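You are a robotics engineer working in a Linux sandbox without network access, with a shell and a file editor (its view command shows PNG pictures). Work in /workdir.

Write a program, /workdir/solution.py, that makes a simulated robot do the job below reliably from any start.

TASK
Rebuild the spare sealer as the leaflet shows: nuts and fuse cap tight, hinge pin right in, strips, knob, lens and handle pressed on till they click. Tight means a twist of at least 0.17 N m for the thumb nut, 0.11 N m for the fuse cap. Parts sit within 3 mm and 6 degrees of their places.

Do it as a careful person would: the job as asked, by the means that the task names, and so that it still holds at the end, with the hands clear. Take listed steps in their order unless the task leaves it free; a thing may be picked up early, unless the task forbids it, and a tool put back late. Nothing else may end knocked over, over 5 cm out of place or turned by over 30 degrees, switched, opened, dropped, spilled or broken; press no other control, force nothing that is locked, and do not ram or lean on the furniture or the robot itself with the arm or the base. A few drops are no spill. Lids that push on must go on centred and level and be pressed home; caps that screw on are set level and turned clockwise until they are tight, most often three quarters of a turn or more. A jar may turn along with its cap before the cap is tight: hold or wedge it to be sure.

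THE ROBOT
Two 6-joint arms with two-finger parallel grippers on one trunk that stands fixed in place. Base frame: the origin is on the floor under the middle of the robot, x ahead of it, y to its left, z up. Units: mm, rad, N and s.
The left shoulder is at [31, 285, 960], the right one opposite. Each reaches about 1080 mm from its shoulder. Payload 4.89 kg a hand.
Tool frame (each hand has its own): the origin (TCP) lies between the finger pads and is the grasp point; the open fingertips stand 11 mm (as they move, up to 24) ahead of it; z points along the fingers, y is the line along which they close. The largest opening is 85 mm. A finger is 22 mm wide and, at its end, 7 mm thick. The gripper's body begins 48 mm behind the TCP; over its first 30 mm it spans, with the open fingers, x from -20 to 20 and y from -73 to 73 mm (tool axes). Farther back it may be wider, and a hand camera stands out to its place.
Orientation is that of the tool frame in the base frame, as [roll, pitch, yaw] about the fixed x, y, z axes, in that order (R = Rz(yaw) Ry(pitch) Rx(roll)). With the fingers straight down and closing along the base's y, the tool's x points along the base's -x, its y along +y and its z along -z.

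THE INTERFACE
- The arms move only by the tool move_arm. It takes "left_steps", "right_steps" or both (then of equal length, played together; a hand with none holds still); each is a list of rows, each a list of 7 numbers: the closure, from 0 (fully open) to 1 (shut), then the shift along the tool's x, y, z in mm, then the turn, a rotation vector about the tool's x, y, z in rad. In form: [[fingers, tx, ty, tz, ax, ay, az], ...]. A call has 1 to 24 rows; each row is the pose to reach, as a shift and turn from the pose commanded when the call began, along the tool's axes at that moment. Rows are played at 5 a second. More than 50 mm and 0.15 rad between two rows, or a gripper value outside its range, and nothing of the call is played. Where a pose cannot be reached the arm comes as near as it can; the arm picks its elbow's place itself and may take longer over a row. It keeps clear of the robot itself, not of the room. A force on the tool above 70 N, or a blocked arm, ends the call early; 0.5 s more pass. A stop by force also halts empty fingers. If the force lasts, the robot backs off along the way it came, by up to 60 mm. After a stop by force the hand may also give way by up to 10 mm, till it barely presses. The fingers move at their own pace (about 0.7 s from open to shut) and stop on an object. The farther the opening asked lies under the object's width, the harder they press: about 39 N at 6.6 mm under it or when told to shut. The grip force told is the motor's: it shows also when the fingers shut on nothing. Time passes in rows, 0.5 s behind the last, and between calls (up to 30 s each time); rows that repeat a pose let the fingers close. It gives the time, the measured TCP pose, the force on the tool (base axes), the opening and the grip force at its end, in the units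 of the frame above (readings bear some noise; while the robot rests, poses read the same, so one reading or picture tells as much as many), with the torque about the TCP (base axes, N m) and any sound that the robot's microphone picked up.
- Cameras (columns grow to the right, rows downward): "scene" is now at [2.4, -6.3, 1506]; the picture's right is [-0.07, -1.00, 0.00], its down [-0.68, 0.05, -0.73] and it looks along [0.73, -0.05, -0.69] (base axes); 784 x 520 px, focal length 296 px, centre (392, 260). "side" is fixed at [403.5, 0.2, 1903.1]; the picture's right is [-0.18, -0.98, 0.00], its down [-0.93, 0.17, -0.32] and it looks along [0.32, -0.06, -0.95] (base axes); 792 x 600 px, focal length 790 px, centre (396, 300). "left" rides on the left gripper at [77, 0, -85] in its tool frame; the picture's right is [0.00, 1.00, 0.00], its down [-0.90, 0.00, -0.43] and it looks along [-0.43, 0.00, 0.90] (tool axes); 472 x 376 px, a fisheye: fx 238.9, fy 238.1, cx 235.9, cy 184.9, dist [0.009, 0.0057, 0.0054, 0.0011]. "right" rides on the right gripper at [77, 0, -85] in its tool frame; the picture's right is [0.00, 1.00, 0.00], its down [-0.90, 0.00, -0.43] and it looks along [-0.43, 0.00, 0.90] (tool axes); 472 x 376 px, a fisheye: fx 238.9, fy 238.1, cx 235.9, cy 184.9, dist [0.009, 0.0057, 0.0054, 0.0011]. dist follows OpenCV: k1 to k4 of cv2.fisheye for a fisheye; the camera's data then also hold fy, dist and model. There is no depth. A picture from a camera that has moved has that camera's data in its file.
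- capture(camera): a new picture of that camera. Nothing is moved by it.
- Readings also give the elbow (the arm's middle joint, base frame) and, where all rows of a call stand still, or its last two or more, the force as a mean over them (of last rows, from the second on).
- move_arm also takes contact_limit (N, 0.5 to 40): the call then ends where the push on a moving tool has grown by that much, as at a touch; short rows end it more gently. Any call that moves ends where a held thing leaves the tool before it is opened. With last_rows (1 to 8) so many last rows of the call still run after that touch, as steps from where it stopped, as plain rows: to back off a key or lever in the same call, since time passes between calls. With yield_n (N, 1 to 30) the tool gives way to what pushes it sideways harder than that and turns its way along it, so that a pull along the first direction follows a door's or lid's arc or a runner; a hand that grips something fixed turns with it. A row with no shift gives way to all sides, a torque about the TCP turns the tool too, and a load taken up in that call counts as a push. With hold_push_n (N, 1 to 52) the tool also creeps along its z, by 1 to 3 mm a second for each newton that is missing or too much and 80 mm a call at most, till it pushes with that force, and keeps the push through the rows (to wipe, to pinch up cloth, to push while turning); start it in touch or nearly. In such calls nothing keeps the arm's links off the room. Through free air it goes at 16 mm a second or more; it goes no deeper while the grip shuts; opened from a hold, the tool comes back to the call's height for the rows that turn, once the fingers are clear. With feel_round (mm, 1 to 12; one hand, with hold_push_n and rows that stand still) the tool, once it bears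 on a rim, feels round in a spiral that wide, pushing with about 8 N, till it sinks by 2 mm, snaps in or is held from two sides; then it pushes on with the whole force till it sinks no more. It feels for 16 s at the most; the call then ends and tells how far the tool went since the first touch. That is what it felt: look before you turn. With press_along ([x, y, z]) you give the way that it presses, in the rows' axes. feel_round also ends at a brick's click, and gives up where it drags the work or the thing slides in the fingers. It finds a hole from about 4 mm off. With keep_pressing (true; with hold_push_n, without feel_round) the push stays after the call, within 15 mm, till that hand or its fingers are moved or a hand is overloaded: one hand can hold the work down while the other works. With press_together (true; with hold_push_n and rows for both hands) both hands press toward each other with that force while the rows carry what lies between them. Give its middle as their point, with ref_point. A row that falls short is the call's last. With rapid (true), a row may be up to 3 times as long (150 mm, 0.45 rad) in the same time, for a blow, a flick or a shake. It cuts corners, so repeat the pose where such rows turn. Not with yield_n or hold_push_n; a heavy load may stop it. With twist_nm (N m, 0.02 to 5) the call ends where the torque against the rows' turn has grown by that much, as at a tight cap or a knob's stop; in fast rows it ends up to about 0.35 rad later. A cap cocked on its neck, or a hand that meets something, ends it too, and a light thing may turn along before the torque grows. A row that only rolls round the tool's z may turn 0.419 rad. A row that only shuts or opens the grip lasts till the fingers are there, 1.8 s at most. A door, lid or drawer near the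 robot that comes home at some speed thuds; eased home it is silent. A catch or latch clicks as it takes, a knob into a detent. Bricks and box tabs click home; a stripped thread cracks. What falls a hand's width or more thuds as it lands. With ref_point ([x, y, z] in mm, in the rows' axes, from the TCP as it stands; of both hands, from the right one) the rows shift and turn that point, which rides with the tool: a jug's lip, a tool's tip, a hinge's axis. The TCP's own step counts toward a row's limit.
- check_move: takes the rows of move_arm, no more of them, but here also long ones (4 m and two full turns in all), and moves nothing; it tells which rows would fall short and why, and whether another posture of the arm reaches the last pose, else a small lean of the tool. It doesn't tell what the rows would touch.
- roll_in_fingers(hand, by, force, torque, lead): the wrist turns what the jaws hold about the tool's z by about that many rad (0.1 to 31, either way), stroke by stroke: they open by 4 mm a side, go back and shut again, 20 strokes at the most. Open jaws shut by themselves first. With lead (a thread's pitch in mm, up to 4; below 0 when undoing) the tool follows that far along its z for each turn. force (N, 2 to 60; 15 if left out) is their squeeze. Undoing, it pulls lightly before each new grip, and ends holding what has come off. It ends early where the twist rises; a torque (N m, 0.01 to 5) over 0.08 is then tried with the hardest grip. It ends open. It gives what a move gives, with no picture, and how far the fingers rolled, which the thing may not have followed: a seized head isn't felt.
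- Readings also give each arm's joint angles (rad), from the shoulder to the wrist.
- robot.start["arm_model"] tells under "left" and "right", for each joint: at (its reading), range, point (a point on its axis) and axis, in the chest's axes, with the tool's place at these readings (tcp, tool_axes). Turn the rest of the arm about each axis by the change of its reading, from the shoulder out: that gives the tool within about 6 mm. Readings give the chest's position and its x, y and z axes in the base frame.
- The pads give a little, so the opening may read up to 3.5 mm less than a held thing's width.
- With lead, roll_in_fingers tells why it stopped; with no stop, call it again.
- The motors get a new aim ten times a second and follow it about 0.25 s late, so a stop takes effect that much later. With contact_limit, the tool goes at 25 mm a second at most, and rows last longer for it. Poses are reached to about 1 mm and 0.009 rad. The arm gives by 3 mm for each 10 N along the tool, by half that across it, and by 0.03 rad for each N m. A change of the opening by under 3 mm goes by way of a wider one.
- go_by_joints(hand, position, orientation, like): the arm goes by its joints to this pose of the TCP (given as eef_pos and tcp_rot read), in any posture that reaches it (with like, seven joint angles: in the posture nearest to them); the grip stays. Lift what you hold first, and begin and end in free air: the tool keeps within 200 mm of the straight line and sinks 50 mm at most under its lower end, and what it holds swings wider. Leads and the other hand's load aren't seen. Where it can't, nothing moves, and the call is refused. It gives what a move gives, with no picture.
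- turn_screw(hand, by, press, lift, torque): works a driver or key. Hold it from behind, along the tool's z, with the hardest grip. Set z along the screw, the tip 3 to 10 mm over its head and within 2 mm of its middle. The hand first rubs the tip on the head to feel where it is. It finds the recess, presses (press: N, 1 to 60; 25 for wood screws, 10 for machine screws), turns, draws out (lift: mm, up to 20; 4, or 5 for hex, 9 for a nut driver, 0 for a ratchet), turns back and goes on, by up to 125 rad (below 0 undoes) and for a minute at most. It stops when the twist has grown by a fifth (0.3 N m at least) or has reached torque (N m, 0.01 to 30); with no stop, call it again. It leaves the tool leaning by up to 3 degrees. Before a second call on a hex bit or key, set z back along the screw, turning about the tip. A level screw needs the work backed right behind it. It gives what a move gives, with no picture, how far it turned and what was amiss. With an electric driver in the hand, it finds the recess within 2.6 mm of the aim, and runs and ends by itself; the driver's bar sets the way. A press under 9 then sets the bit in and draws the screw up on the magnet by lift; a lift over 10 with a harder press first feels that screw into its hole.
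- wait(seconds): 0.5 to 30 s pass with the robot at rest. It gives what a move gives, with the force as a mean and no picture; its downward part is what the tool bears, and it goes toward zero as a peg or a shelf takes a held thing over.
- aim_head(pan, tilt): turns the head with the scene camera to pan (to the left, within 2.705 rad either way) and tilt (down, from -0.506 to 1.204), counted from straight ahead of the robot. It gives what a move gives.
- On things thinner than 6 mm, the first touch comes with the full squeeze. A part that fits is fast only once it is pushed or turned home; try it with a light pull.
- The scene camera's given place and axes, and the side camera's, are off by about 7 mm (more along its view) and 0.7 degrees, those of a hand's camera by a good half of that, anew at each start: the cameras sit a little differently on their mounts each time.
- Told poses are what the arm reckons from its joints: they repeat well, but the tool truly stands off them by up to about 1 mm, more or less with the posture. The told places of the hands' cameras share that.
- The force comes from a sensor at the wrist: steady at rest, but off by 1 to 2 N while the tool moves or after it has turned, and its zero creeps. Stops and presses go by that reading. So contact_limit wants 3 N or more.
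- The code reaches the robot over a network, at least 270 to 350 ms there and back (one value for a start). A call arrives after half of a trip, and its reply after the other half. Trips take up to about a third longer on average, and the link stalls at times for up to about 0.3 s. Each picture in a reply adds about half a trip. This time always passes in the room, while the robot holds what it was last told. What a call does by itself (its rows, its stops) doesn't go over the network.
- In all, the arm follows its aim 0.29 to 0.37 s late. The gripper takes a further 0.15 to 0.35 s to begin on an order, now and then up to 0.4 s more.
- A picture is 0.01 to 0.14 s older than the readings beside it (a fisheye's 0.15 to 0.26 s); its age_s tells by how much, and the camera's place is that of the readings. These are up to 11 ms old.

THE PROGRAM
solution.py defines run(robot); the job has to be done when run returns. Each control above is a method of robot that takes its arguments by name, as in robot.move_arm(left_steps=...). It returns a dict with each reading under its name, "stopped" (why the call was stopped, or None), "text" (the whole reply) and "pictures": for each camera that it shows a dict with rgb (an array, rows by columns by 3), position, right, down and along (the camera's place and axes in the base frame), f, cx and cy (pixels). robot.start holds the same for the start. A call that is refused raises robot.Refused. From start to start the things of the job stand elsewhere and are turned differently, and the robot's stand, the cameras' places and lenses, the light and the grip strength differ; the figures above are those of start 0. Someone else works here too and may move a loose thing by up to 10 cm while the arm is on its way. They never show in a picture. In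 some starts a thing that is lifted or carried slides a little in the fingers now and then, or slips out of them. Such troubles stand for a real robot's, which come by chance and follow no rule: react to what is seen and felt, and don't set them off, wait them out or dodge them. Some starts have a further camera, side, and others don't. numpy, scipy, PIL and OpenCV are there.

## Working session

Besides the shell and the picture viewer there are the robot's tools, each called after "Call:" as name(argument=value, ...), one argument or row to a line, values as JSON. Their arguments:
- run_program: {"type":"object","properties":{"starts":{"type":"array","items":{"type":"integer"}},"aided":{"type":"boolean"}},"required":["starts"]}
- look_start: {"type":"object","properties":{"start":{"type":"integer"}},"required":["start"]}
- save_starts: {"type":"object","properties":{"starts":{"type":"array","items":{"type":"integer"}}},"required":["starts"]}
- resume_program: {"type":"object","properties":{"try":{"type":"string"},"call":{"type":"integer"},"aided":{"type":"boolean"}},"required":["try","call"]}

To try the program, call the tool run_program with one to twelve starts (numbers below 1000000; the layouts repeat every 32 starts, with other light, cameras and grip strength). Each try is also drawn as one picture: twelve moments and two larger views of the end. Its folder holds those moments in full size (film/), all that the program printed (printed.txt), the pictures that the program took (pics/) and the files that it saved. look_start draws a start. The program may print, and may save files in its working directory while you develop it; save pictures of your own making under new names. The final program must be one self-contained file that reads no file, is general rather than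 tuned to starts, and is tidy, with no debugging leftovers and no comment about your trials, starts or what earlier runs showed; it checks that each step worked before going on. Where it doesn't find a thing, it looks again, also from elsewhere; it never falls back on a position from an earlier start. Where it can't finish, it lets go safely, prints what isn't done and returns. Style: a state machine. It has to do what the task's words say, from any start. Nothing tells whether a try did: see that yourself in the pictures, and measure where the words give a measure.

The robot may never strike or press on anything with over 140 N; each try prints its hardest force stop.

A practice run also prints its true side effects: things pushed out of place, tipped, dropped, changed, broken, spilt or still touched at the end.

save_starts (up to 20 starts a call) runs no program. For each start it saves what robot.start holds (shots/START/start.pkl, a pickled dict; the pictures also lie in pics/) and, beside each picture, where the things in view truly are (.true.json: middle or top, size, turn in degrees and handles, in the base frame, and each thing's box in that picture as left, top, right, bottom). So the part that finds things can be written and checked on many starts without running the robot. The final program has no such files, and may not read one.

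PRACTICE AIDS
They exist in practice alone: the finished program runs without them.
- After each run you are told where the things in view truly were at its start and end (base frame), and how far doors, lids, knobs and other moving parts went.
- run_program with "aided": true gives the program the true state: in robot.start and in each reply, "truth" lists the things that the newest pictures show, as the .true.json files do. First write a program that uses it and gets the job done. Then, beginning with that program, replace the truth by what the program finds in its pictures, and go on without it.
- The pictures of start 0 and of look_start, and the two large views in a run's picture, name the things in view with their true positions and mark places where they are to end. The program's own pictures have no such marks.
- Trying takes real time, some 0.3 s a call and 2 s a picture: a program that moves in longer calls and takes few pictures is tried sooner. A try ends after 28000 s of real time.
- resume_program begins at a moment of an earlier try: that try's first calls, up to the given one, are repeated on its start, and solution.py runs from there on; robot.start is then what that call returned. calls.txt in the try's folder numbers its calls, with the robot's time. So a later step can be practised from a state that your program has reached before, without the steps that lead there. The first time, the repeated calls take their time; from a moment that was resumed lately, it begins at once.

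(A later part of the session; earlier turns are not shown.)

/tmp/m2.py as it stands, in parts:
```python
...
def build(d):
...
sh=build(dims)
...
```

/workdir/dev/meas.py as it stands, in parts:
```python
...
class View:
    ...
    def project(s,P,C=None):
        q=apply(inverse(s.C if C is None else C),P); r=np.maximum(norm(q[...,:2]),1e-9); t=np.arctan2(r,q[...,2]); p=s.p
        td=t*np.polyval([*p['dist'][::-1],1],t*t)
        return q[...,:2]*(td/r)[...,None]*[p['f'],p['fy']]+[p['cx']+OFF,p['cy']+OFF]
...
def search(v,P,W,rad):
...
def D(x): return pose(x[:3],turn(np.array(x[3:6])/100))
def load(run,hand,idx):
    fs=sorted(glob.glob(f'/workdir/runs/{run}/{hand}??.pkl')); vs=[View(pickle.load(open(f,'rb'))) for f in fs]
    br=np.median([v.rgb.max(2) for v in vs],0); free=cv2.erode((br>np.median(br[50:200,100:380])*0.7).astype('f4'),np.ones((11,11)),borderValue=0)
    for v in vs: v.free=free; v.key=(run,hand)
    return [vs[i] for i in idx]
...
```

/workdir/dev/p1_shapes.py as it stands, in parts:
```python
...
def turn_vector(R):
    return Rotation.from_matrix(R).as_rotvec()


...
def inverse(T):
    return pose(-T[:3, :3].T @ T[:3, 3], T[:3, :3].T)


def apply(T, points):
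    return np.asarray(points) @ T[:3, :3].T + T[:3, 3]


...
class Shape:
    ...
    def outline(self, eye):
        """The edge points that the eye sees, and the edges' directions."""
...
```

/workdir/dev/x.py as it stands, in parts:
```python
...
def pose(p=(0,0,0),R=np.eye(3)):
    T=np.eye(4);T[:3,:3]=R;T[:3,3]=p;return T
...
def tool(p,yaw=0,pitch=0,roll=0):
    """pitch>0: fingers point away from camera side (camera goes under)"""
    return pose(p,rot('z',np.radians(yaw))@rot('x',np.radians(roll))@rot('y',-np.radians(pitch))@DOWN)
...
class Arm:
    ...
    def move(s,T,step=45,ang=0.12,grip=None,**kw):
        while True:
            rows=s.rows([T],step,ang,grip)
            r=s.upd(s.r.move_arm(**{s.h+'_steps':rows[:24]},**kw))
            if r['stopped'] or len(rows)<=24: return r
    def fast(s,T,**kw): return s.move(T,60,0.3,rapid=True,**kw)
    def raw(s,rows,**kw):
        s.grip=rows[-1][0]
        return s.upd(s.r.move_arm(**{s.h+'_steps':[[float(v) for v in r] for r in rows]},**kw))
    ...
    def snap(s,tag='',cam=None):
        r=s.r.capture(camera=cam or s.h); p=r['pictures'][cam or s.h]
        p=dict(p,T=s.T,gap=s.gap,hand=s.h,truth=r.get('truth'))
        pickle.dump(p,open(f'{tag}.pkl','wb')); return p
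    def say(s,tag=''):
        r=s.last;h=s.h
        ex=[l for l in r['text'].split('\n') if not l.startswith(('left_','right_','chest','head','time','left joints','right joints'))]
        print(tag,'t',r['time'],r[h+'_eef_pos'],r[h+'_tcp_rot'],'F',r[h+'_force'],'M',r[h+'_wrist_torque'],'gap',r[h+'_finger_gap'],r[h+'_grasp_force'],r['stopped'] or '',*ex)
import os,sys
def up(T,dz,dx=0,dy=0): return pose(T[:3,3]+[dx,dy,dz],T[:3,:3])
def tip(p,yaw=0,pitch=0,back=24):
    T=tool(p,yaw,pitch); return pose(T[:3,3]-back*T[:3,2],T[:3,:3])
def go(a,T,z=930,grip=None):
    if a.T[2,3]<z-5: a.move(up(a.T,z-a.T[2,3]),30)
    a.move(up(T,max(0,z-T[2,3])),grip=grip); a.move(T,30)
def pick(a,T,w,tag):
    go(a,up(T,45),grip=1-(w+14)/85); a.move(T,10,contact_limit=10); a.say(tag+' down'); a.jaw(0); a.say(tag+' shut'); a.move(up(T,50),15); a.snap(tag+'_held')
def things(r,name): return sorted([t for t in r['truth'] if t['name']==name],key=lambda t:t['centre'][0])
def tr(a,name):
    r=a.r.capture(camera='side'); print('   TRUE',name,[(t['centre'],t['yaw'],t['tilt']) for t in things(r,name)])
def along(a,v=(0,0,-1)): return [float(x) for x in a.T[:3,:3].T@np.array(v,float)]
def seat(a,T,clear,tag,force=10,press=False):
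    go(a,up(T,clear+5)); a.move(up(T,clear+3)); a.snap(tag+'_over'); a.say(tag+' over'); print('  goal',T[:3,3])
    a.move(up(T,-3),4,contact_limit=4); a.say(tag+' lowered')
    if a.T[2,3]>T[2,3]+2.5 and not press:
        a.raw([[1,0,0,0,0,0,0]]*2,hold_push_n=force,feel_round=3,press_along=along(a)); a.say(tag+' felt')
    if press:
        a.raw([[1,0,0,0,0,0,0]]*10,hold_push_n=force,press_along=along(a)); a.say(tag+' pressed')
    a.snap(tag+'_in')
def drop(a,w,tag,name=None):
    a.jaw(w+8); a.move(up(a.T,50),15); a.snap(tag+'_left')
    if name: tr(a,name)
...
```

View /workdir/v/a.png

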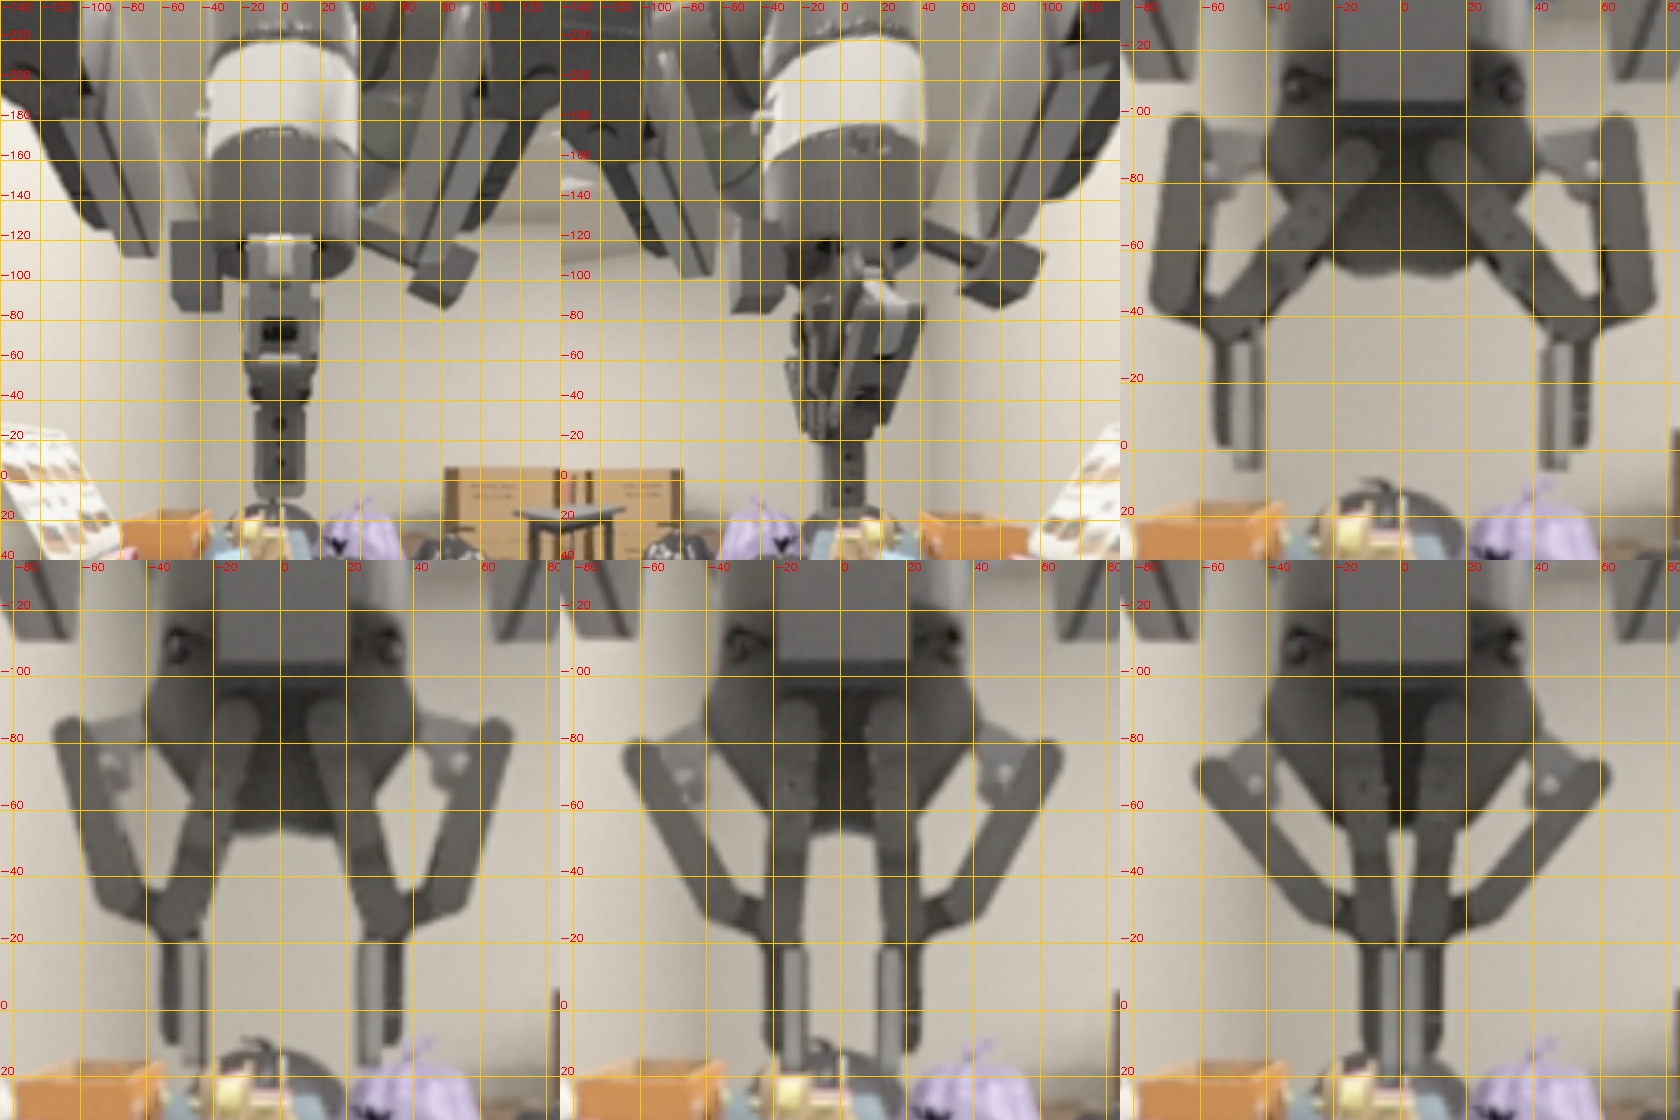

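View /workdir/v/b.png

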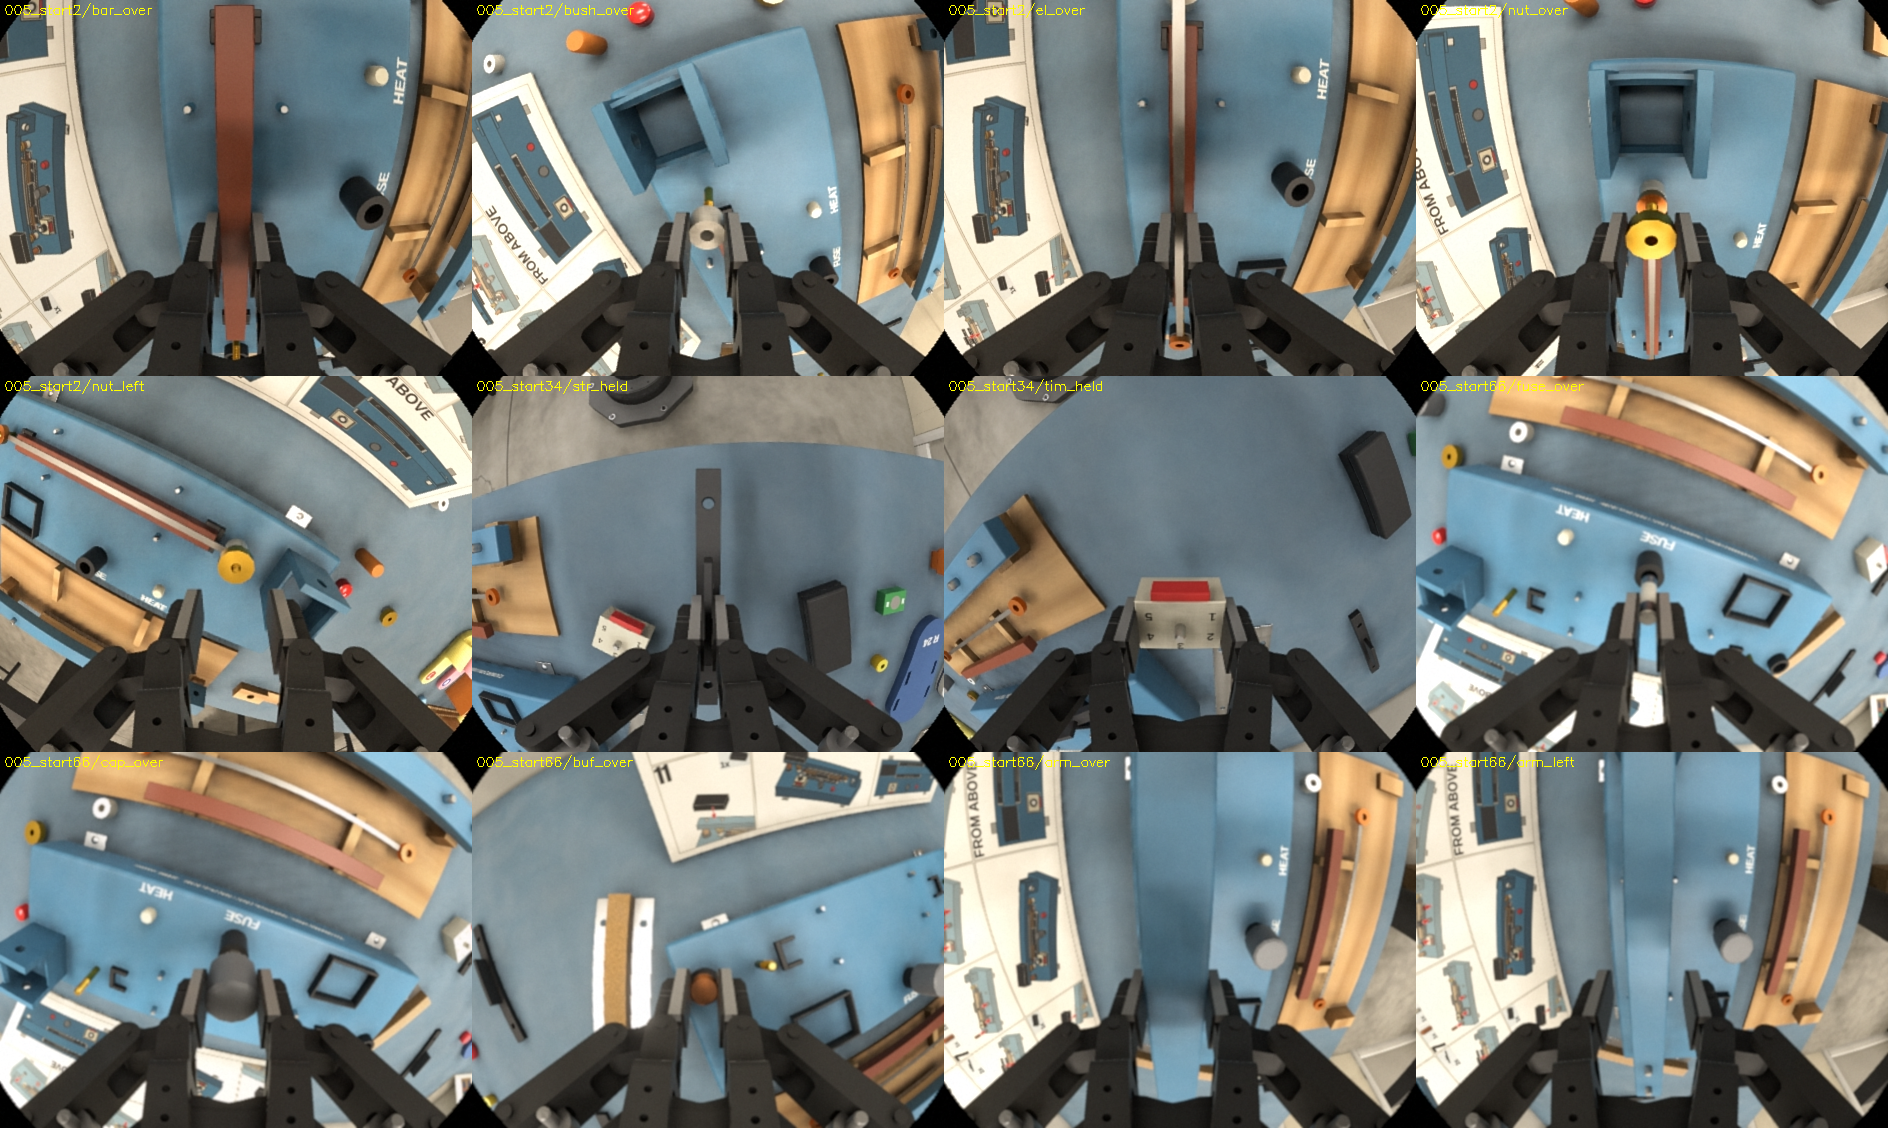

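```bash
cd /workdir; cat > /tmp/h.py <<'E'
import sys; sys.path.insert(0,'/workdir/dev')
src=open('/tmp/m2.py').read().split('obs=[]')[0]; exec(src)
dims,P0=pickle.load(open('/tmp/m2.pkl','rb')); sh=build(dims)
def vec(T): return np.r_[T[:3,3],turn_vector(T[:3,:3])*1000]
vs=[View(pickle.load(open(f'runs/005_start34/h{k}.pkl','rb'))) for k in range(1,5)]
print('same command: tcp',[vec(inverse(vs[0].p['T'])@v.p['T']) for v in vs[1:]],'cam',[vec(inverse(vs[0].told)@v.told) for v in vs[1:]])
for run in ('004_start0','004_start2','004_start5'):
  for h in 'rl':
    vs=load(run,h,[0,1,2,3,4,5,6,7]); M0=inverse(vs[0].p['T'])@vs[0].told
    a=[];b=[];c=[]
    for v in vs:
        v.C=v.told@D(P0[(run,h)]); T=D(P0[run])
        for rad in (3,2,1.5,1.5):
            P,W=sh.outline(apply(inverse(T),v.C[:3,3])); P=apply(T,P); ok,uv,n,w=search(v,P,W@T[:3,:3].T,rad)
            f=lambda x:((v.project(P,v.C@D(x))-uv)*n).sum(1)[ok]
            r=f(np.zeros(6));J=np.array([(f(e*.05)-r)/.05 for e in np.eye(6)]).T;dx=np.zeros(6)
            for i in range(5):
                ww=w[ok]/(1+((r+J@dx)/.4)**2);dx=-np.linalg.solve(J.T@(J*ww[:,None]),J.T@(ww*r))
            v.C=v.C@D(dx)
        true=v.C@inverse(D(P0[(run,h)]))@inverse(M0)
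        a.append(vec(inverse(v.told@inverse(M0))@true)); b.append(vec(inverse(v.p['T'])@true)); c.append(vec(inverse(v.p['T'])@v.told@inverse(M0)))
    print(run,h,'cam-true',np.std(a,0),'tcp-true',np.std(b,0),'tcp-cam',np.std(c,0))
E
python3 /tmp/h.py; grep -A1 -E "^(roll|bar felt)" runs/005_start2/log.txt | cut -c150-700 | head -3
```

```text
same command: tcp [array([ 0.4 , -0.1 ,  0.2 , -2.  ,  9.  ,  0.98]), array([ 0.5 , -0.2 ,  0.2 , -8.22, -1.  , -8.  ]), array([ 0.3 , -1.  ,  0.2 , -2.  ,  9.  ,  0.98])] cam [array([-0.3 ,  0.57, -0.5 ,  8.63,  0.33,  0.12]), array([-1.7 , -0.72, -0.34, -0.81, 11.27, -4.27]), array([-1.4 ,  0.22, -0.44,  8.5 ,  0.14,  0.02])]
004_start0 r cam-true [0.24 0.32 0.47 2.89 4.84 0.78] tcp-true [0.52 0.96 0.44 3.21 5.04 1.03] tcp-cam [0.66 1.11 0.19 0.97 0.8  0.41]
004_start0 l cam-true [0.68 0.54 0.25 3.06 4.78 1.73] tcp-true [0.94 0.52 0.16 3.99 4.16 1.74] tcp-cam [0.34 0.37 0.24 1.44 1.06 0.27]
004_start2 r cam-true [0.59 0.48 0.43 3.37 5.45 1.17] tcp-true [0.9  0.51 0.62 2.5  5.33 0.53] tcp-cam [0.82 0.69 0.34 1.71 1.47 1.3 ]
004_start2 l cam-true [0.59 0.26 0.36 1.33 4.81 1.25] tcp-true [0.71 0.38 0.39 2.12 5.14 1.38] tcp-cam [0.44 0.22 0.25 1.82 1.43 1.09]
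004_start5 r cam-true [0.43 0.5  0.54 3.08 5.6  1.59] tcp-true [1.04 0.39 0.64 2.75 6.   1.05] tcp-cam [0.87 0.47 0.44 1.23 0.77 1.1 ]
004_start5 l cam-true [0.93 0.36 0.48 1.61 5.21 1.13] tcp-true [0.96 0.4  0.53 1.34 5.51 1.41] tcp-cam [0.25 0.3  0.16 0.79 0.96 0.5 ]
sank and bears again, or is held from two sides; the commanded pose is now the measured one the right tool went since the first touch: [-1.8, 1.6, -0.4] stopped in row 2 (right hand): it sank and bears again, or is held from two sides; the commanded pose is now the measured one
```

```bash
cd /workdir; python3 - <<'E'
s=open('dev/x.py').read()
s=s.replace("""r['stopped'] or '',*ex)""","""*[e.replace('the force on the tool changed by as much as was asked','TOUCH').split('; the commanded')[0].replace('(right hand)','').replace('(left hand)','') for e in ex])""")
s=s.replace("'M',r[h+'_wrist_torque'],","")
open('dev/x.py','w').write(s)
E
cat > solution.py <<'E'
import sys; sys.path.insert(0,'/workdir/dev')
from x import *
def run(robot):
    sys.stdout=open('log.txt','w',buffering=1)
    R=Arm(robot,'right');L=Arm(robot,'left');S=np.array([863.3,-10,790]);st=robot.start
    P=lambda n,i=0,z=0:np.array([*things(st,n)[i]['centre'][:2],things(st,n)[i]['foot_top_z'][0]+z])
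    yw=lambda n,i=0:things(st,n)[i]['yaw']
    L.fast(tool([560,430,1050]))
    R.move(tool([820,-100,880],30)); cmd=tool([820,-100,880],30); rng=np.random.default_rng(0)
    for k in range(14):
        T=up(tool([820,-100,880],30),*rng.uniform(-20,20,3)) if k<6 else up(cmd,*rng.uniform(-1,1,3)) if k<12 else cmd
        R.T=cmd; R.move(T); cmd=T; p=R.snap(f'r{k:02d}'); p['cmd']=cmd; pickle.dump(p,open(f'r{k:02d}.pkl','wb'))
    R.fast(tool([560,-400,1050]))
    pick(L,tip(P('glass cloth cover',0,9),yw('glass cloth cover')),22,'cov'); seat(L,tip(S+[30,15,9],-90),9,'cov'); drop(L,22,'cov','glass cloth cover')
    pick(L,tip(P('clamp strip',0,17),yw('clamp strip'),-10),5,'str'); seat(L,tip(S+[9,15,18],-90,-10),9,'str',30,True); drop(L,5,'str','clamp strip')
    a=np.radians(yw('timer module'))
    pick(L,tip(P('timer module',0,11)+2.5*np.array([-np.sin(a),np.cos(a),0]),yw('timer module'),0,22.5),37,'tim'); seat(L,tip(S+[-35-2.5,100,11],-90,0,22.5),9,'tim'); drop(L,37,'tim','timer module')
    go(L,tool([560,430,1050]))
    pick(R,tip(P('timer knob',0,4),0),23,'knob'); seat(R,tip(S+[-35,100,26+4],30),10,'knob',30,True); drop(R,23,'knob','timer knob')
    pick(R,tip(P('spare sealer arm',0,24)+[0,-55,0],90),30,'arm'); seat(R,tip(S+[30,8.5-55,18+24],90),36,'arm'); drop(R,30,'arm','spare sealer arm')
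    a=np.radians(yw('hinge pin')); c=np.array(things(st,'hinge pin')[0]['centre']); d=np.array([-np.sin(a),np.cos(a),0])
    pick(R,tip(c-26*d+[0,0,-3],yw('hinge pin')+90),16,'pin')
    go(R,tip(S+[-0.5-52,-160,35],0)); R.snap('pin_over'); R.say('pin over')
    R.move(up(R.T,0,56),4,contact_limit=4); R.say('pin in'); R.snap('pin_in')
    R.raw([[1,0,0,0,0,0,0]]*2,hold_push_n=10,feel_round=3,press_along=along(R,(1,0,0))); R.say('pin felt'); tr(R,'hinge pin')
    R.raw([[1,0,0,0,0,0,0]]*10,hold_push_n=25,press_along=along(R,(1,0,0))); R.say('pin pressed');  drop(R,16,'pin','hinge pin')
E
sed -i 's/def go(a,T,z=930/def go(a,T,z=900/' dev/x.py
```

```text
(no output)
```

Call:
run_program(
  starts=[6],
  aided=true,
)

```text
start 6: the program ran to its end; ended at 276 s after 146 calls; force stops 0; side effects: none; picture: runs/006_start6/film.png
truly, at the start (base frame, mm): ceramic bush middle [837.0, -371.0, 747.0], turned -144.0 degrees; ceramic bush middle [877.0, -332.0, 747.0], turned 91.0 degrees; insulating bar middle [990.0, 99.0, 747.0], turned 91.0 degrees; heating element middle [719.0, -8.0, 761.0], turned -90.0 degrees; glass cloth cover middle [901.0, 246.0, 749.0], turned 20.0 degrees; timer module middle [620.0, 265.0, 757.0], turned 19.0 degrees; cartridge fuse middle [628.0, -228.0, 759.0], turned 15.0 degrees; rubber buffer middle [974.0, -138.0, 761.0], turned 71.0 degrees; spare sealer arm middle [650.0, -12.0, 776.0], turned -90.0 degrees; hinge pin middle [683.0, -306.0, 753.0], turned 58.0 degrees; thumb nut middle [890.0, -294.0, 746.0], turned -89.0 degrees; thumb nut middle [743.0, -258.0, 746.0], turned -78.0 degrees; clamp strip middle [830.0, 328.0, 753.0], turned -1.0 degrees; clamp strip middle [924.0, 397.0, 753.0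], turned 12.0 degrees; timer knob middle [836.0, -441.0, 749.0], turned -5.0 degrees; fuse cap middle [823.0, -253.0, 754.0], turned 144.0 degrees
truly, at the end (base frame, mm): ceramic bush middle [837.0, -371.0, 747.0], turned -144.0 degrees; ceramic bush middle [877.0, -332.0, 747.0], turned 91.0 degrees; insulating bar middle [990.0, 99.0, 747.0], turned 91.0 degrees; heating element middle [719.0, -8.0, 761.0], turned -90.0 degrees; glass cloth cover middle [877.0, 16.0, 802.0], turned -90.0 degrees; timer module middle [825.0, 89.0, 807.0], turned -90.0 degrees; cartridge fuse middle [628.0, -228.0, 759.0], turned 15.0 degrees; rubber buffer middle [974.0, -138.0, 761.0], turned 71.0 degrees; spare sealer arm middle [894.0, -2.0, 831.0], turned -90.0 degrees; hinge pin middle [681.0, -309.0, 749.0], turned 65.0 degrees; thumb nut middle [890.0, -294.0, 746.0], turned -89.0 degrees; thumb nut middle [743.0, -258.0, 746.0], turned -78.0 degrees; clamp strip middle [852.0, 37.0, 806.0], turned -94.0 degrees; clamp strip middle [924.0, 397.0, 753.0], turned 12.0 degrees; timer knob middle [827.0, 89.0, 827.0], turned 19.0 degrees; fuse cap middle [823.0, -253.0, 754.0], turned 144.0 degrees
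```

```bash
cd /workdir; cut -c1-330 runs/006_start6/log.txt
cat > /tmp/h.py <<'E'
import sys; sys.path.insert(0,'/workdir/dev')
src=open('/tmp/m2.py').read().split('obs=[]')[0]; exec(src)
dims,P0=pickle.load(open('/tmp/m2.pkl','rb')); sh=build(dims)
def vec(T): return np.r_[T[:3,3],turn_vector(T[:3,:3])*1000]
vs=load('006_start6','r',range(14)); M0=inverse(vs[0].p['T'])@vs[0].told
o=[]
for v in vs:
    T=pose((863.3,-10,740))
    for rad in (10,8,6,4,3,2,1.5,1.5):
        P,W=sh.outline(apply(inverse(T),v.C[:3,3])); P=apply(T,P); ok,uv,n,w=search(v,P,W@T[:3,:3].T,rad)
        f=lambda x:((v.project(P,v.C@D(x))-uv)*n).sum(1)[ok]
        r=f(np.zeros(6));J=np.array([(f(e*.05)-r)/.05 for e in np.eye(6)]).T;dx=np.zeros(6)
        for i in range(5):
            ww=w[ok]/(1+((r+J@dx)/.25/rad)**2);dx=-np.linalg.solve(J.T@(J*ww[:,None]),J.T@(ww*r))
        v.C=v.C@D(dx)
    I=inverse(v.p['cmd'])
    o.append(np.r_[vec(I@v.C@inverse(M0)),vec(I@v.told@inverse(M0)),vec(I@v.p['T'])])
o=np.array(o); np.set_printoptions(precision=1); print(o-o.mean(0))
E
python3 /tmp/h.py
```

```text
cov down t 37.5 [901.1, 246.0, 773.2] [-3.136, 0.002, -2.792] F [0.1, -0.5, 0.2] gap 36.5 0.0
cov shut t 39.3 [901.1, 246.0, 773.0] [-3.136, 0.0, -2.792] F [0.2, 0.0, 0.0] gap 21.9 32.7
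cov over t 49.6 [889.0, 27.1, 861.5] [3.131, 0.009, 1.736] F [-5.5, -0.3, 1.9] gap 21.9 33.0 left hand out of reach, approached as far as the arm can: row 2 (row 2: joint 3 at its end (1 is at the shoulder); short by 18.0 mm and 0.087 rad)
  goal [893.3   5.  823. ]
cov lowered t 52.3 [888.9, 19.2, 844.6] [3.13, 0.009, 1.663] F [-0.1, -0.2, -0.1] gap 21.9 32.6 left hand out of reach, approached as far as the arm can: row 6 (row 6: joint 3 at its end (1 is at the shoulder); short by 5.0 mm and 0.017 rad)
cov felt t 70.7 [890.9, 19.8, 831.9] [3.131, 0.011, 1.649] F [-0.9, 2.4, 9.2] gap 21.9 33.0 left hand out of reach, approached as far as the arm can: row 2 (row 2: joint 3 at its end (1 is at the shoulder); short by 0.0 mm and 0.0 rad) the left tool went since the first touch: [2.2, 0.0, -0.3]
   TRUE glass cloth cover [([891.0, 19.0, 808.0], -86.0, 0)]
str down t 85.0 [833.8, 328.0, 780.5] [-3.142, -0.171, 3.122] F [-0.4, 0.3, 0.1] gap 19.2 0.0
str shut t 86.7 [833.8, 328.0, 780.6] [3.14, -0.171, 3.122] F [-0.2, 0.0, 0.1] gap 5.1 30.4
str over t 96.3 [863.9, 45.9, 879.6] [3.131, -0.168, 1.78] F [-4.6, 0.0, 1.7] gap 4.9 30.4 left hand out of reach, approached as far as the arm can: row 1 (row 1: joint 3 at its end (1 is at the shoulder); short by 12.0 mm and 0.035 rad)
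  goal [872.3    0.83 831.64]
str lowered t 99.0 [864.4, 34.5, 865.0] [3.13, -0.166, 1.719] F [-0.4, -0.2, -0.1] gap 4.9 30.7 left hand out of reach, approached as far as the arm can: row 6 (row 6: joint 3 at its end (1 is at the shoulder); short by 5.0 mm and 0.017 rad)
str pressed t 101.9 [863.9, 34.8, 840.7] [3.119, -0.169, 1.721] F [-3.6, 1.7, 30.4] gap 4.9 30.2
   TRUE clamp strip [([865.0, 39.0, 814.0], -82.0, 0), ([924.0, 397.0, 753.0], 12.0, 0)]
tim down t 117.4 [619.7, 267.8, 773.4] [-3.138, -0.003, -2.813] F [-0.2, 0.2, -0.1] gap 50.8 0.0
tim shut t 119.7 [619.7, 267.8, 773.6] [-3.138, -0.003, -2.813] F [-0.3, -0.1, 0.1] gap 36.7 32.4
tim over t 130.5 [826.6, 89.8, 835.5] [-3.135, -0.005, 1.569] F [-5.7, -0.3, 2.0] gap 36.7 32.3
  goal [825.8  90.  823.5]
tim lowered t 132.4 [826.2, 89.7, 831.1] [-3.136, -0.007, 1.571] F [-0.3, 0.2, 1.0] gap 36.7 32.5 stopped in row 3 : TOUCH
tim felt t 137.2 [826.3, 89.5, 823.6] [-3.138, -0.005, 1.583] F [-0.4, -0.4, 1.0] gap 36.7 32.4 the left tool went since the first touch: [0.0, -0.5, -7.3] stopped in row 2 : it sank and bears again, or is held from two sides
   TRUE timer module [([826.0, 90.0, 807.0], -89.0, 0)]
knob down t 156.2 [835.9, -440.7, 767.1] [3.14, 0.0, -3.142] F [-0.2, -0.1, -0.3] gap 36.7 0.0
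knob shut t 157.6 [835.7, -440.9, 767.6] [3.14, 0.0, -3.142] F [0.1, 0.0, 0.1] gap 22.7 33.0
knob over t 167.5 [825.6, 82.5, 866.6] [3.139, 0.012, -2.621] F [-0.8, -0.2, -1.0] gap 22.7 32.4 right hand out of reach, approached as far as the arm can: row 1 (row 1: joint 3 at its end (1 is at the shoulder); short by 13.0 mm and 0.017 rad)
  goal [828.3  90.  844. ]
knob lowered t 170.2 [825.9, 86.4, 852.5] [3.138, 0.014, -2.621] F [0.1, 0.3, 0.9] gap 22.7 32.7 right hand out of reach, approached as far as the arm can: row 6 (row 6: joint 3 at its end (1 is at the shoulder); short by 5.0 mm and 0.0 rad) stopped in row 6 : TOUCH
knob pressed t 173.2 [826.8, 87.8, 840.5] [3.136, 0.024, -2.621] F [1.0, 4.9, 24.8] gap 22.4 33.0
   TRUE timer knob [([827.0, 89.0, 827.0], 19.0, 0)]
arm down t 187.2 [650.1, -67.6, 798.1] [3.14, 0.002, -1.571] F [0.1, 0.2, 0.0] gap 44.3 0.1
arm shut t 189.5 [650.0, -67.6, 798.3] [3.14, 0.002, -1.569] F [-0.6, -0.1, -0.1] gap 30.0 32.8
arm over t 198.0 [892.0, -56.6, 898.1] [-3.138, 0.0, -1.569] F [0.0, 0.5, -3.5] gap 30.0 33.3 right hand out of reach, approached as far as the arm can: row 1 (row 1: joint 3 at its end (1 is at the shoulder); short by 4.0 mm and 0.017 rad)
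  goal [893.3 -56.5 856. ]
arm lowered t 201.8 [893.3, -56.7, 860.1] [-3.138, 0.0, -1.569] F [0.3, -0.6, -4.1] gap 30.0 32.8 stopped in row 12 : TOUCH
arm felt t 219.8 [893.7, -57.0, 854.4] [3.138, 0.028, -1.572] F [-4.8, -1.0, 5.6] gap 30.0 32.6 the right tool went since the first touch: [0.8, -0.4, -0.5]
   TRUE spare sealer arm [([894.0, -2.0, 831.0], -90.0, 1)]
pin down t 232.9 [705.6, -319.9, 781.0] [3.141, -0.002, -0.557] F [0.0, -0.6, 0.1] gap 30.8 0.6 stopped in row 5 : TOUCH
pin shut t 234.6 [699.6, -329.4, 781.5] [3.105, 0.0, -0.56] F [-18.8, -27.9, 6.3] gap 6.5 32.2
pin over t 245.0 [811.3, -170.0, 849.1] [3.14, 0.002, 3.136] F [1.8, -0.5, 3.2] gap 0.0 26.6
pin in t 249.2 [859.7, -169.6, 848.9] [3.14, 0.002, 3.138] F [-1.0, 0.0, -0.1] gap 0.0 26.2 stopped in row 14 : TOUCH
pin felt t 267.3 [859.7, -168.3, 850.5] [3.122, 0.0, 3.14] F [-7.9, 1.3, 3.4] gap 0.0 26.9 the right tool went since the first touch: [0.0, 1.6, 1.5]
   TRUE hinge pin [([681.0, -309.0, 749.0], 65.0, 10)]
pin pressed t 270.8 [859.8, -168.3, 850.5] [3.133, -0.007, 3.142] F [-22.7, -1.1, 6.3] gap 0.0 26.3
   TRUE hinge pin [([681.0, -309.0, 749.0], 65.0, 10)]
[[-0.3 -0.1 -0.5 -3.7  6.1 -0.8  0.4  0.1 -0.1 -0.2 -0.1  0.5  0.3  0.2  0.3 -1.6 -1.6 -0.4]
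 [ 0.5  0.5  0.6  2.  -0.9  0.8  0.4  0.3 -0.2 -0.1  0.3 -0.3  0.5  0.2 -0.3  0.4  2.4 -0.4]
 [ 0.2 -0.6  0.5 -4.6 -0.5  0.8  0.5 -0.1  0.2  0.1 -0.1  0.2  0.5 -0.2 -0.2 -1.6 -0.6 -1.4]
 [-0.3 -0.3  0.2 -2.   1.8 -0.6  0.3 -0.1 -0.1 -0.1  0.1  0.4  0.   0.1  0.4 -1.6 -0.6  0.6]
 [-1.1 -0.8 -1.4 -5.4  9.1 -1.9 -0.3 -0.3 -0.1  0.4 -0.4  0.5 -0.2 -0.5  0.1  2.4 -1.6  0.6]
 [ 0.1 -0.1  0.2  1.  -1.2  0.2 -0.3 -0.3  0.3 -0.3  0.5 -0.2 -0.  -0.4  0.6 -0.6  2.4 -0.4]
 [ 0.  -0.1 -0.2  3.4 -3.6 -0.3 -0.5 -0.2 -0.4  0.2 -0.1  0.  -0.4 -0.3 -0.   0.4  0.4 -0.4]
 [ 0.2 -0.5 -0.1 -2.6  1.4  0.2  0.1 -0.2 -0.1 -0.1  0.1 -0.   0.2 -0.1  0.   0.4  0.4 -0.4]
 [ 0.1 -0.5  0.3 -1.  -0.4 -0.4  0.  -0.4  0.4  0.2 -0.  -0.3  0.  -0.4  0.1  0.4  0.4 -0.4]
 [ 0.2  0.4  0.2  1.3 -1.8 -0.3 -0.1  0.4  0.3 -0.1 -0.2  0.1 -0.2  0.4 -0.1  0.4 -1.6  0.6]
 [ 0.2  0.2  0.5  2.6 -3.   0.2 -0.   0.2  0.5 -0.1  0.  -0.2 -0.3  0.   0.3  0.4  0.4  0.6]
 [ 0.   0.5 -0.1  2.7 -2.   0.6 -0.2  0.2 -0.2  0.   0.  -0.2 -0.2  0.4 -0.5  0.4 -1.6  0.6]
 [ 0.   0.6 -0.1  3.1 -2.4  0.8 -0.2  0.2 -0.2  0.   0.  -0.2 -0.1  0.3 -0.4  0.4  0.4  0.6]
 [ 0.1  0.6 -0.1  3.2 -2.6  0.7 -0.2  0.2 -0.2  0.   0.  -0.2 -0.1  0.3 -0.4  0.4  0.4  0.6]]
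```

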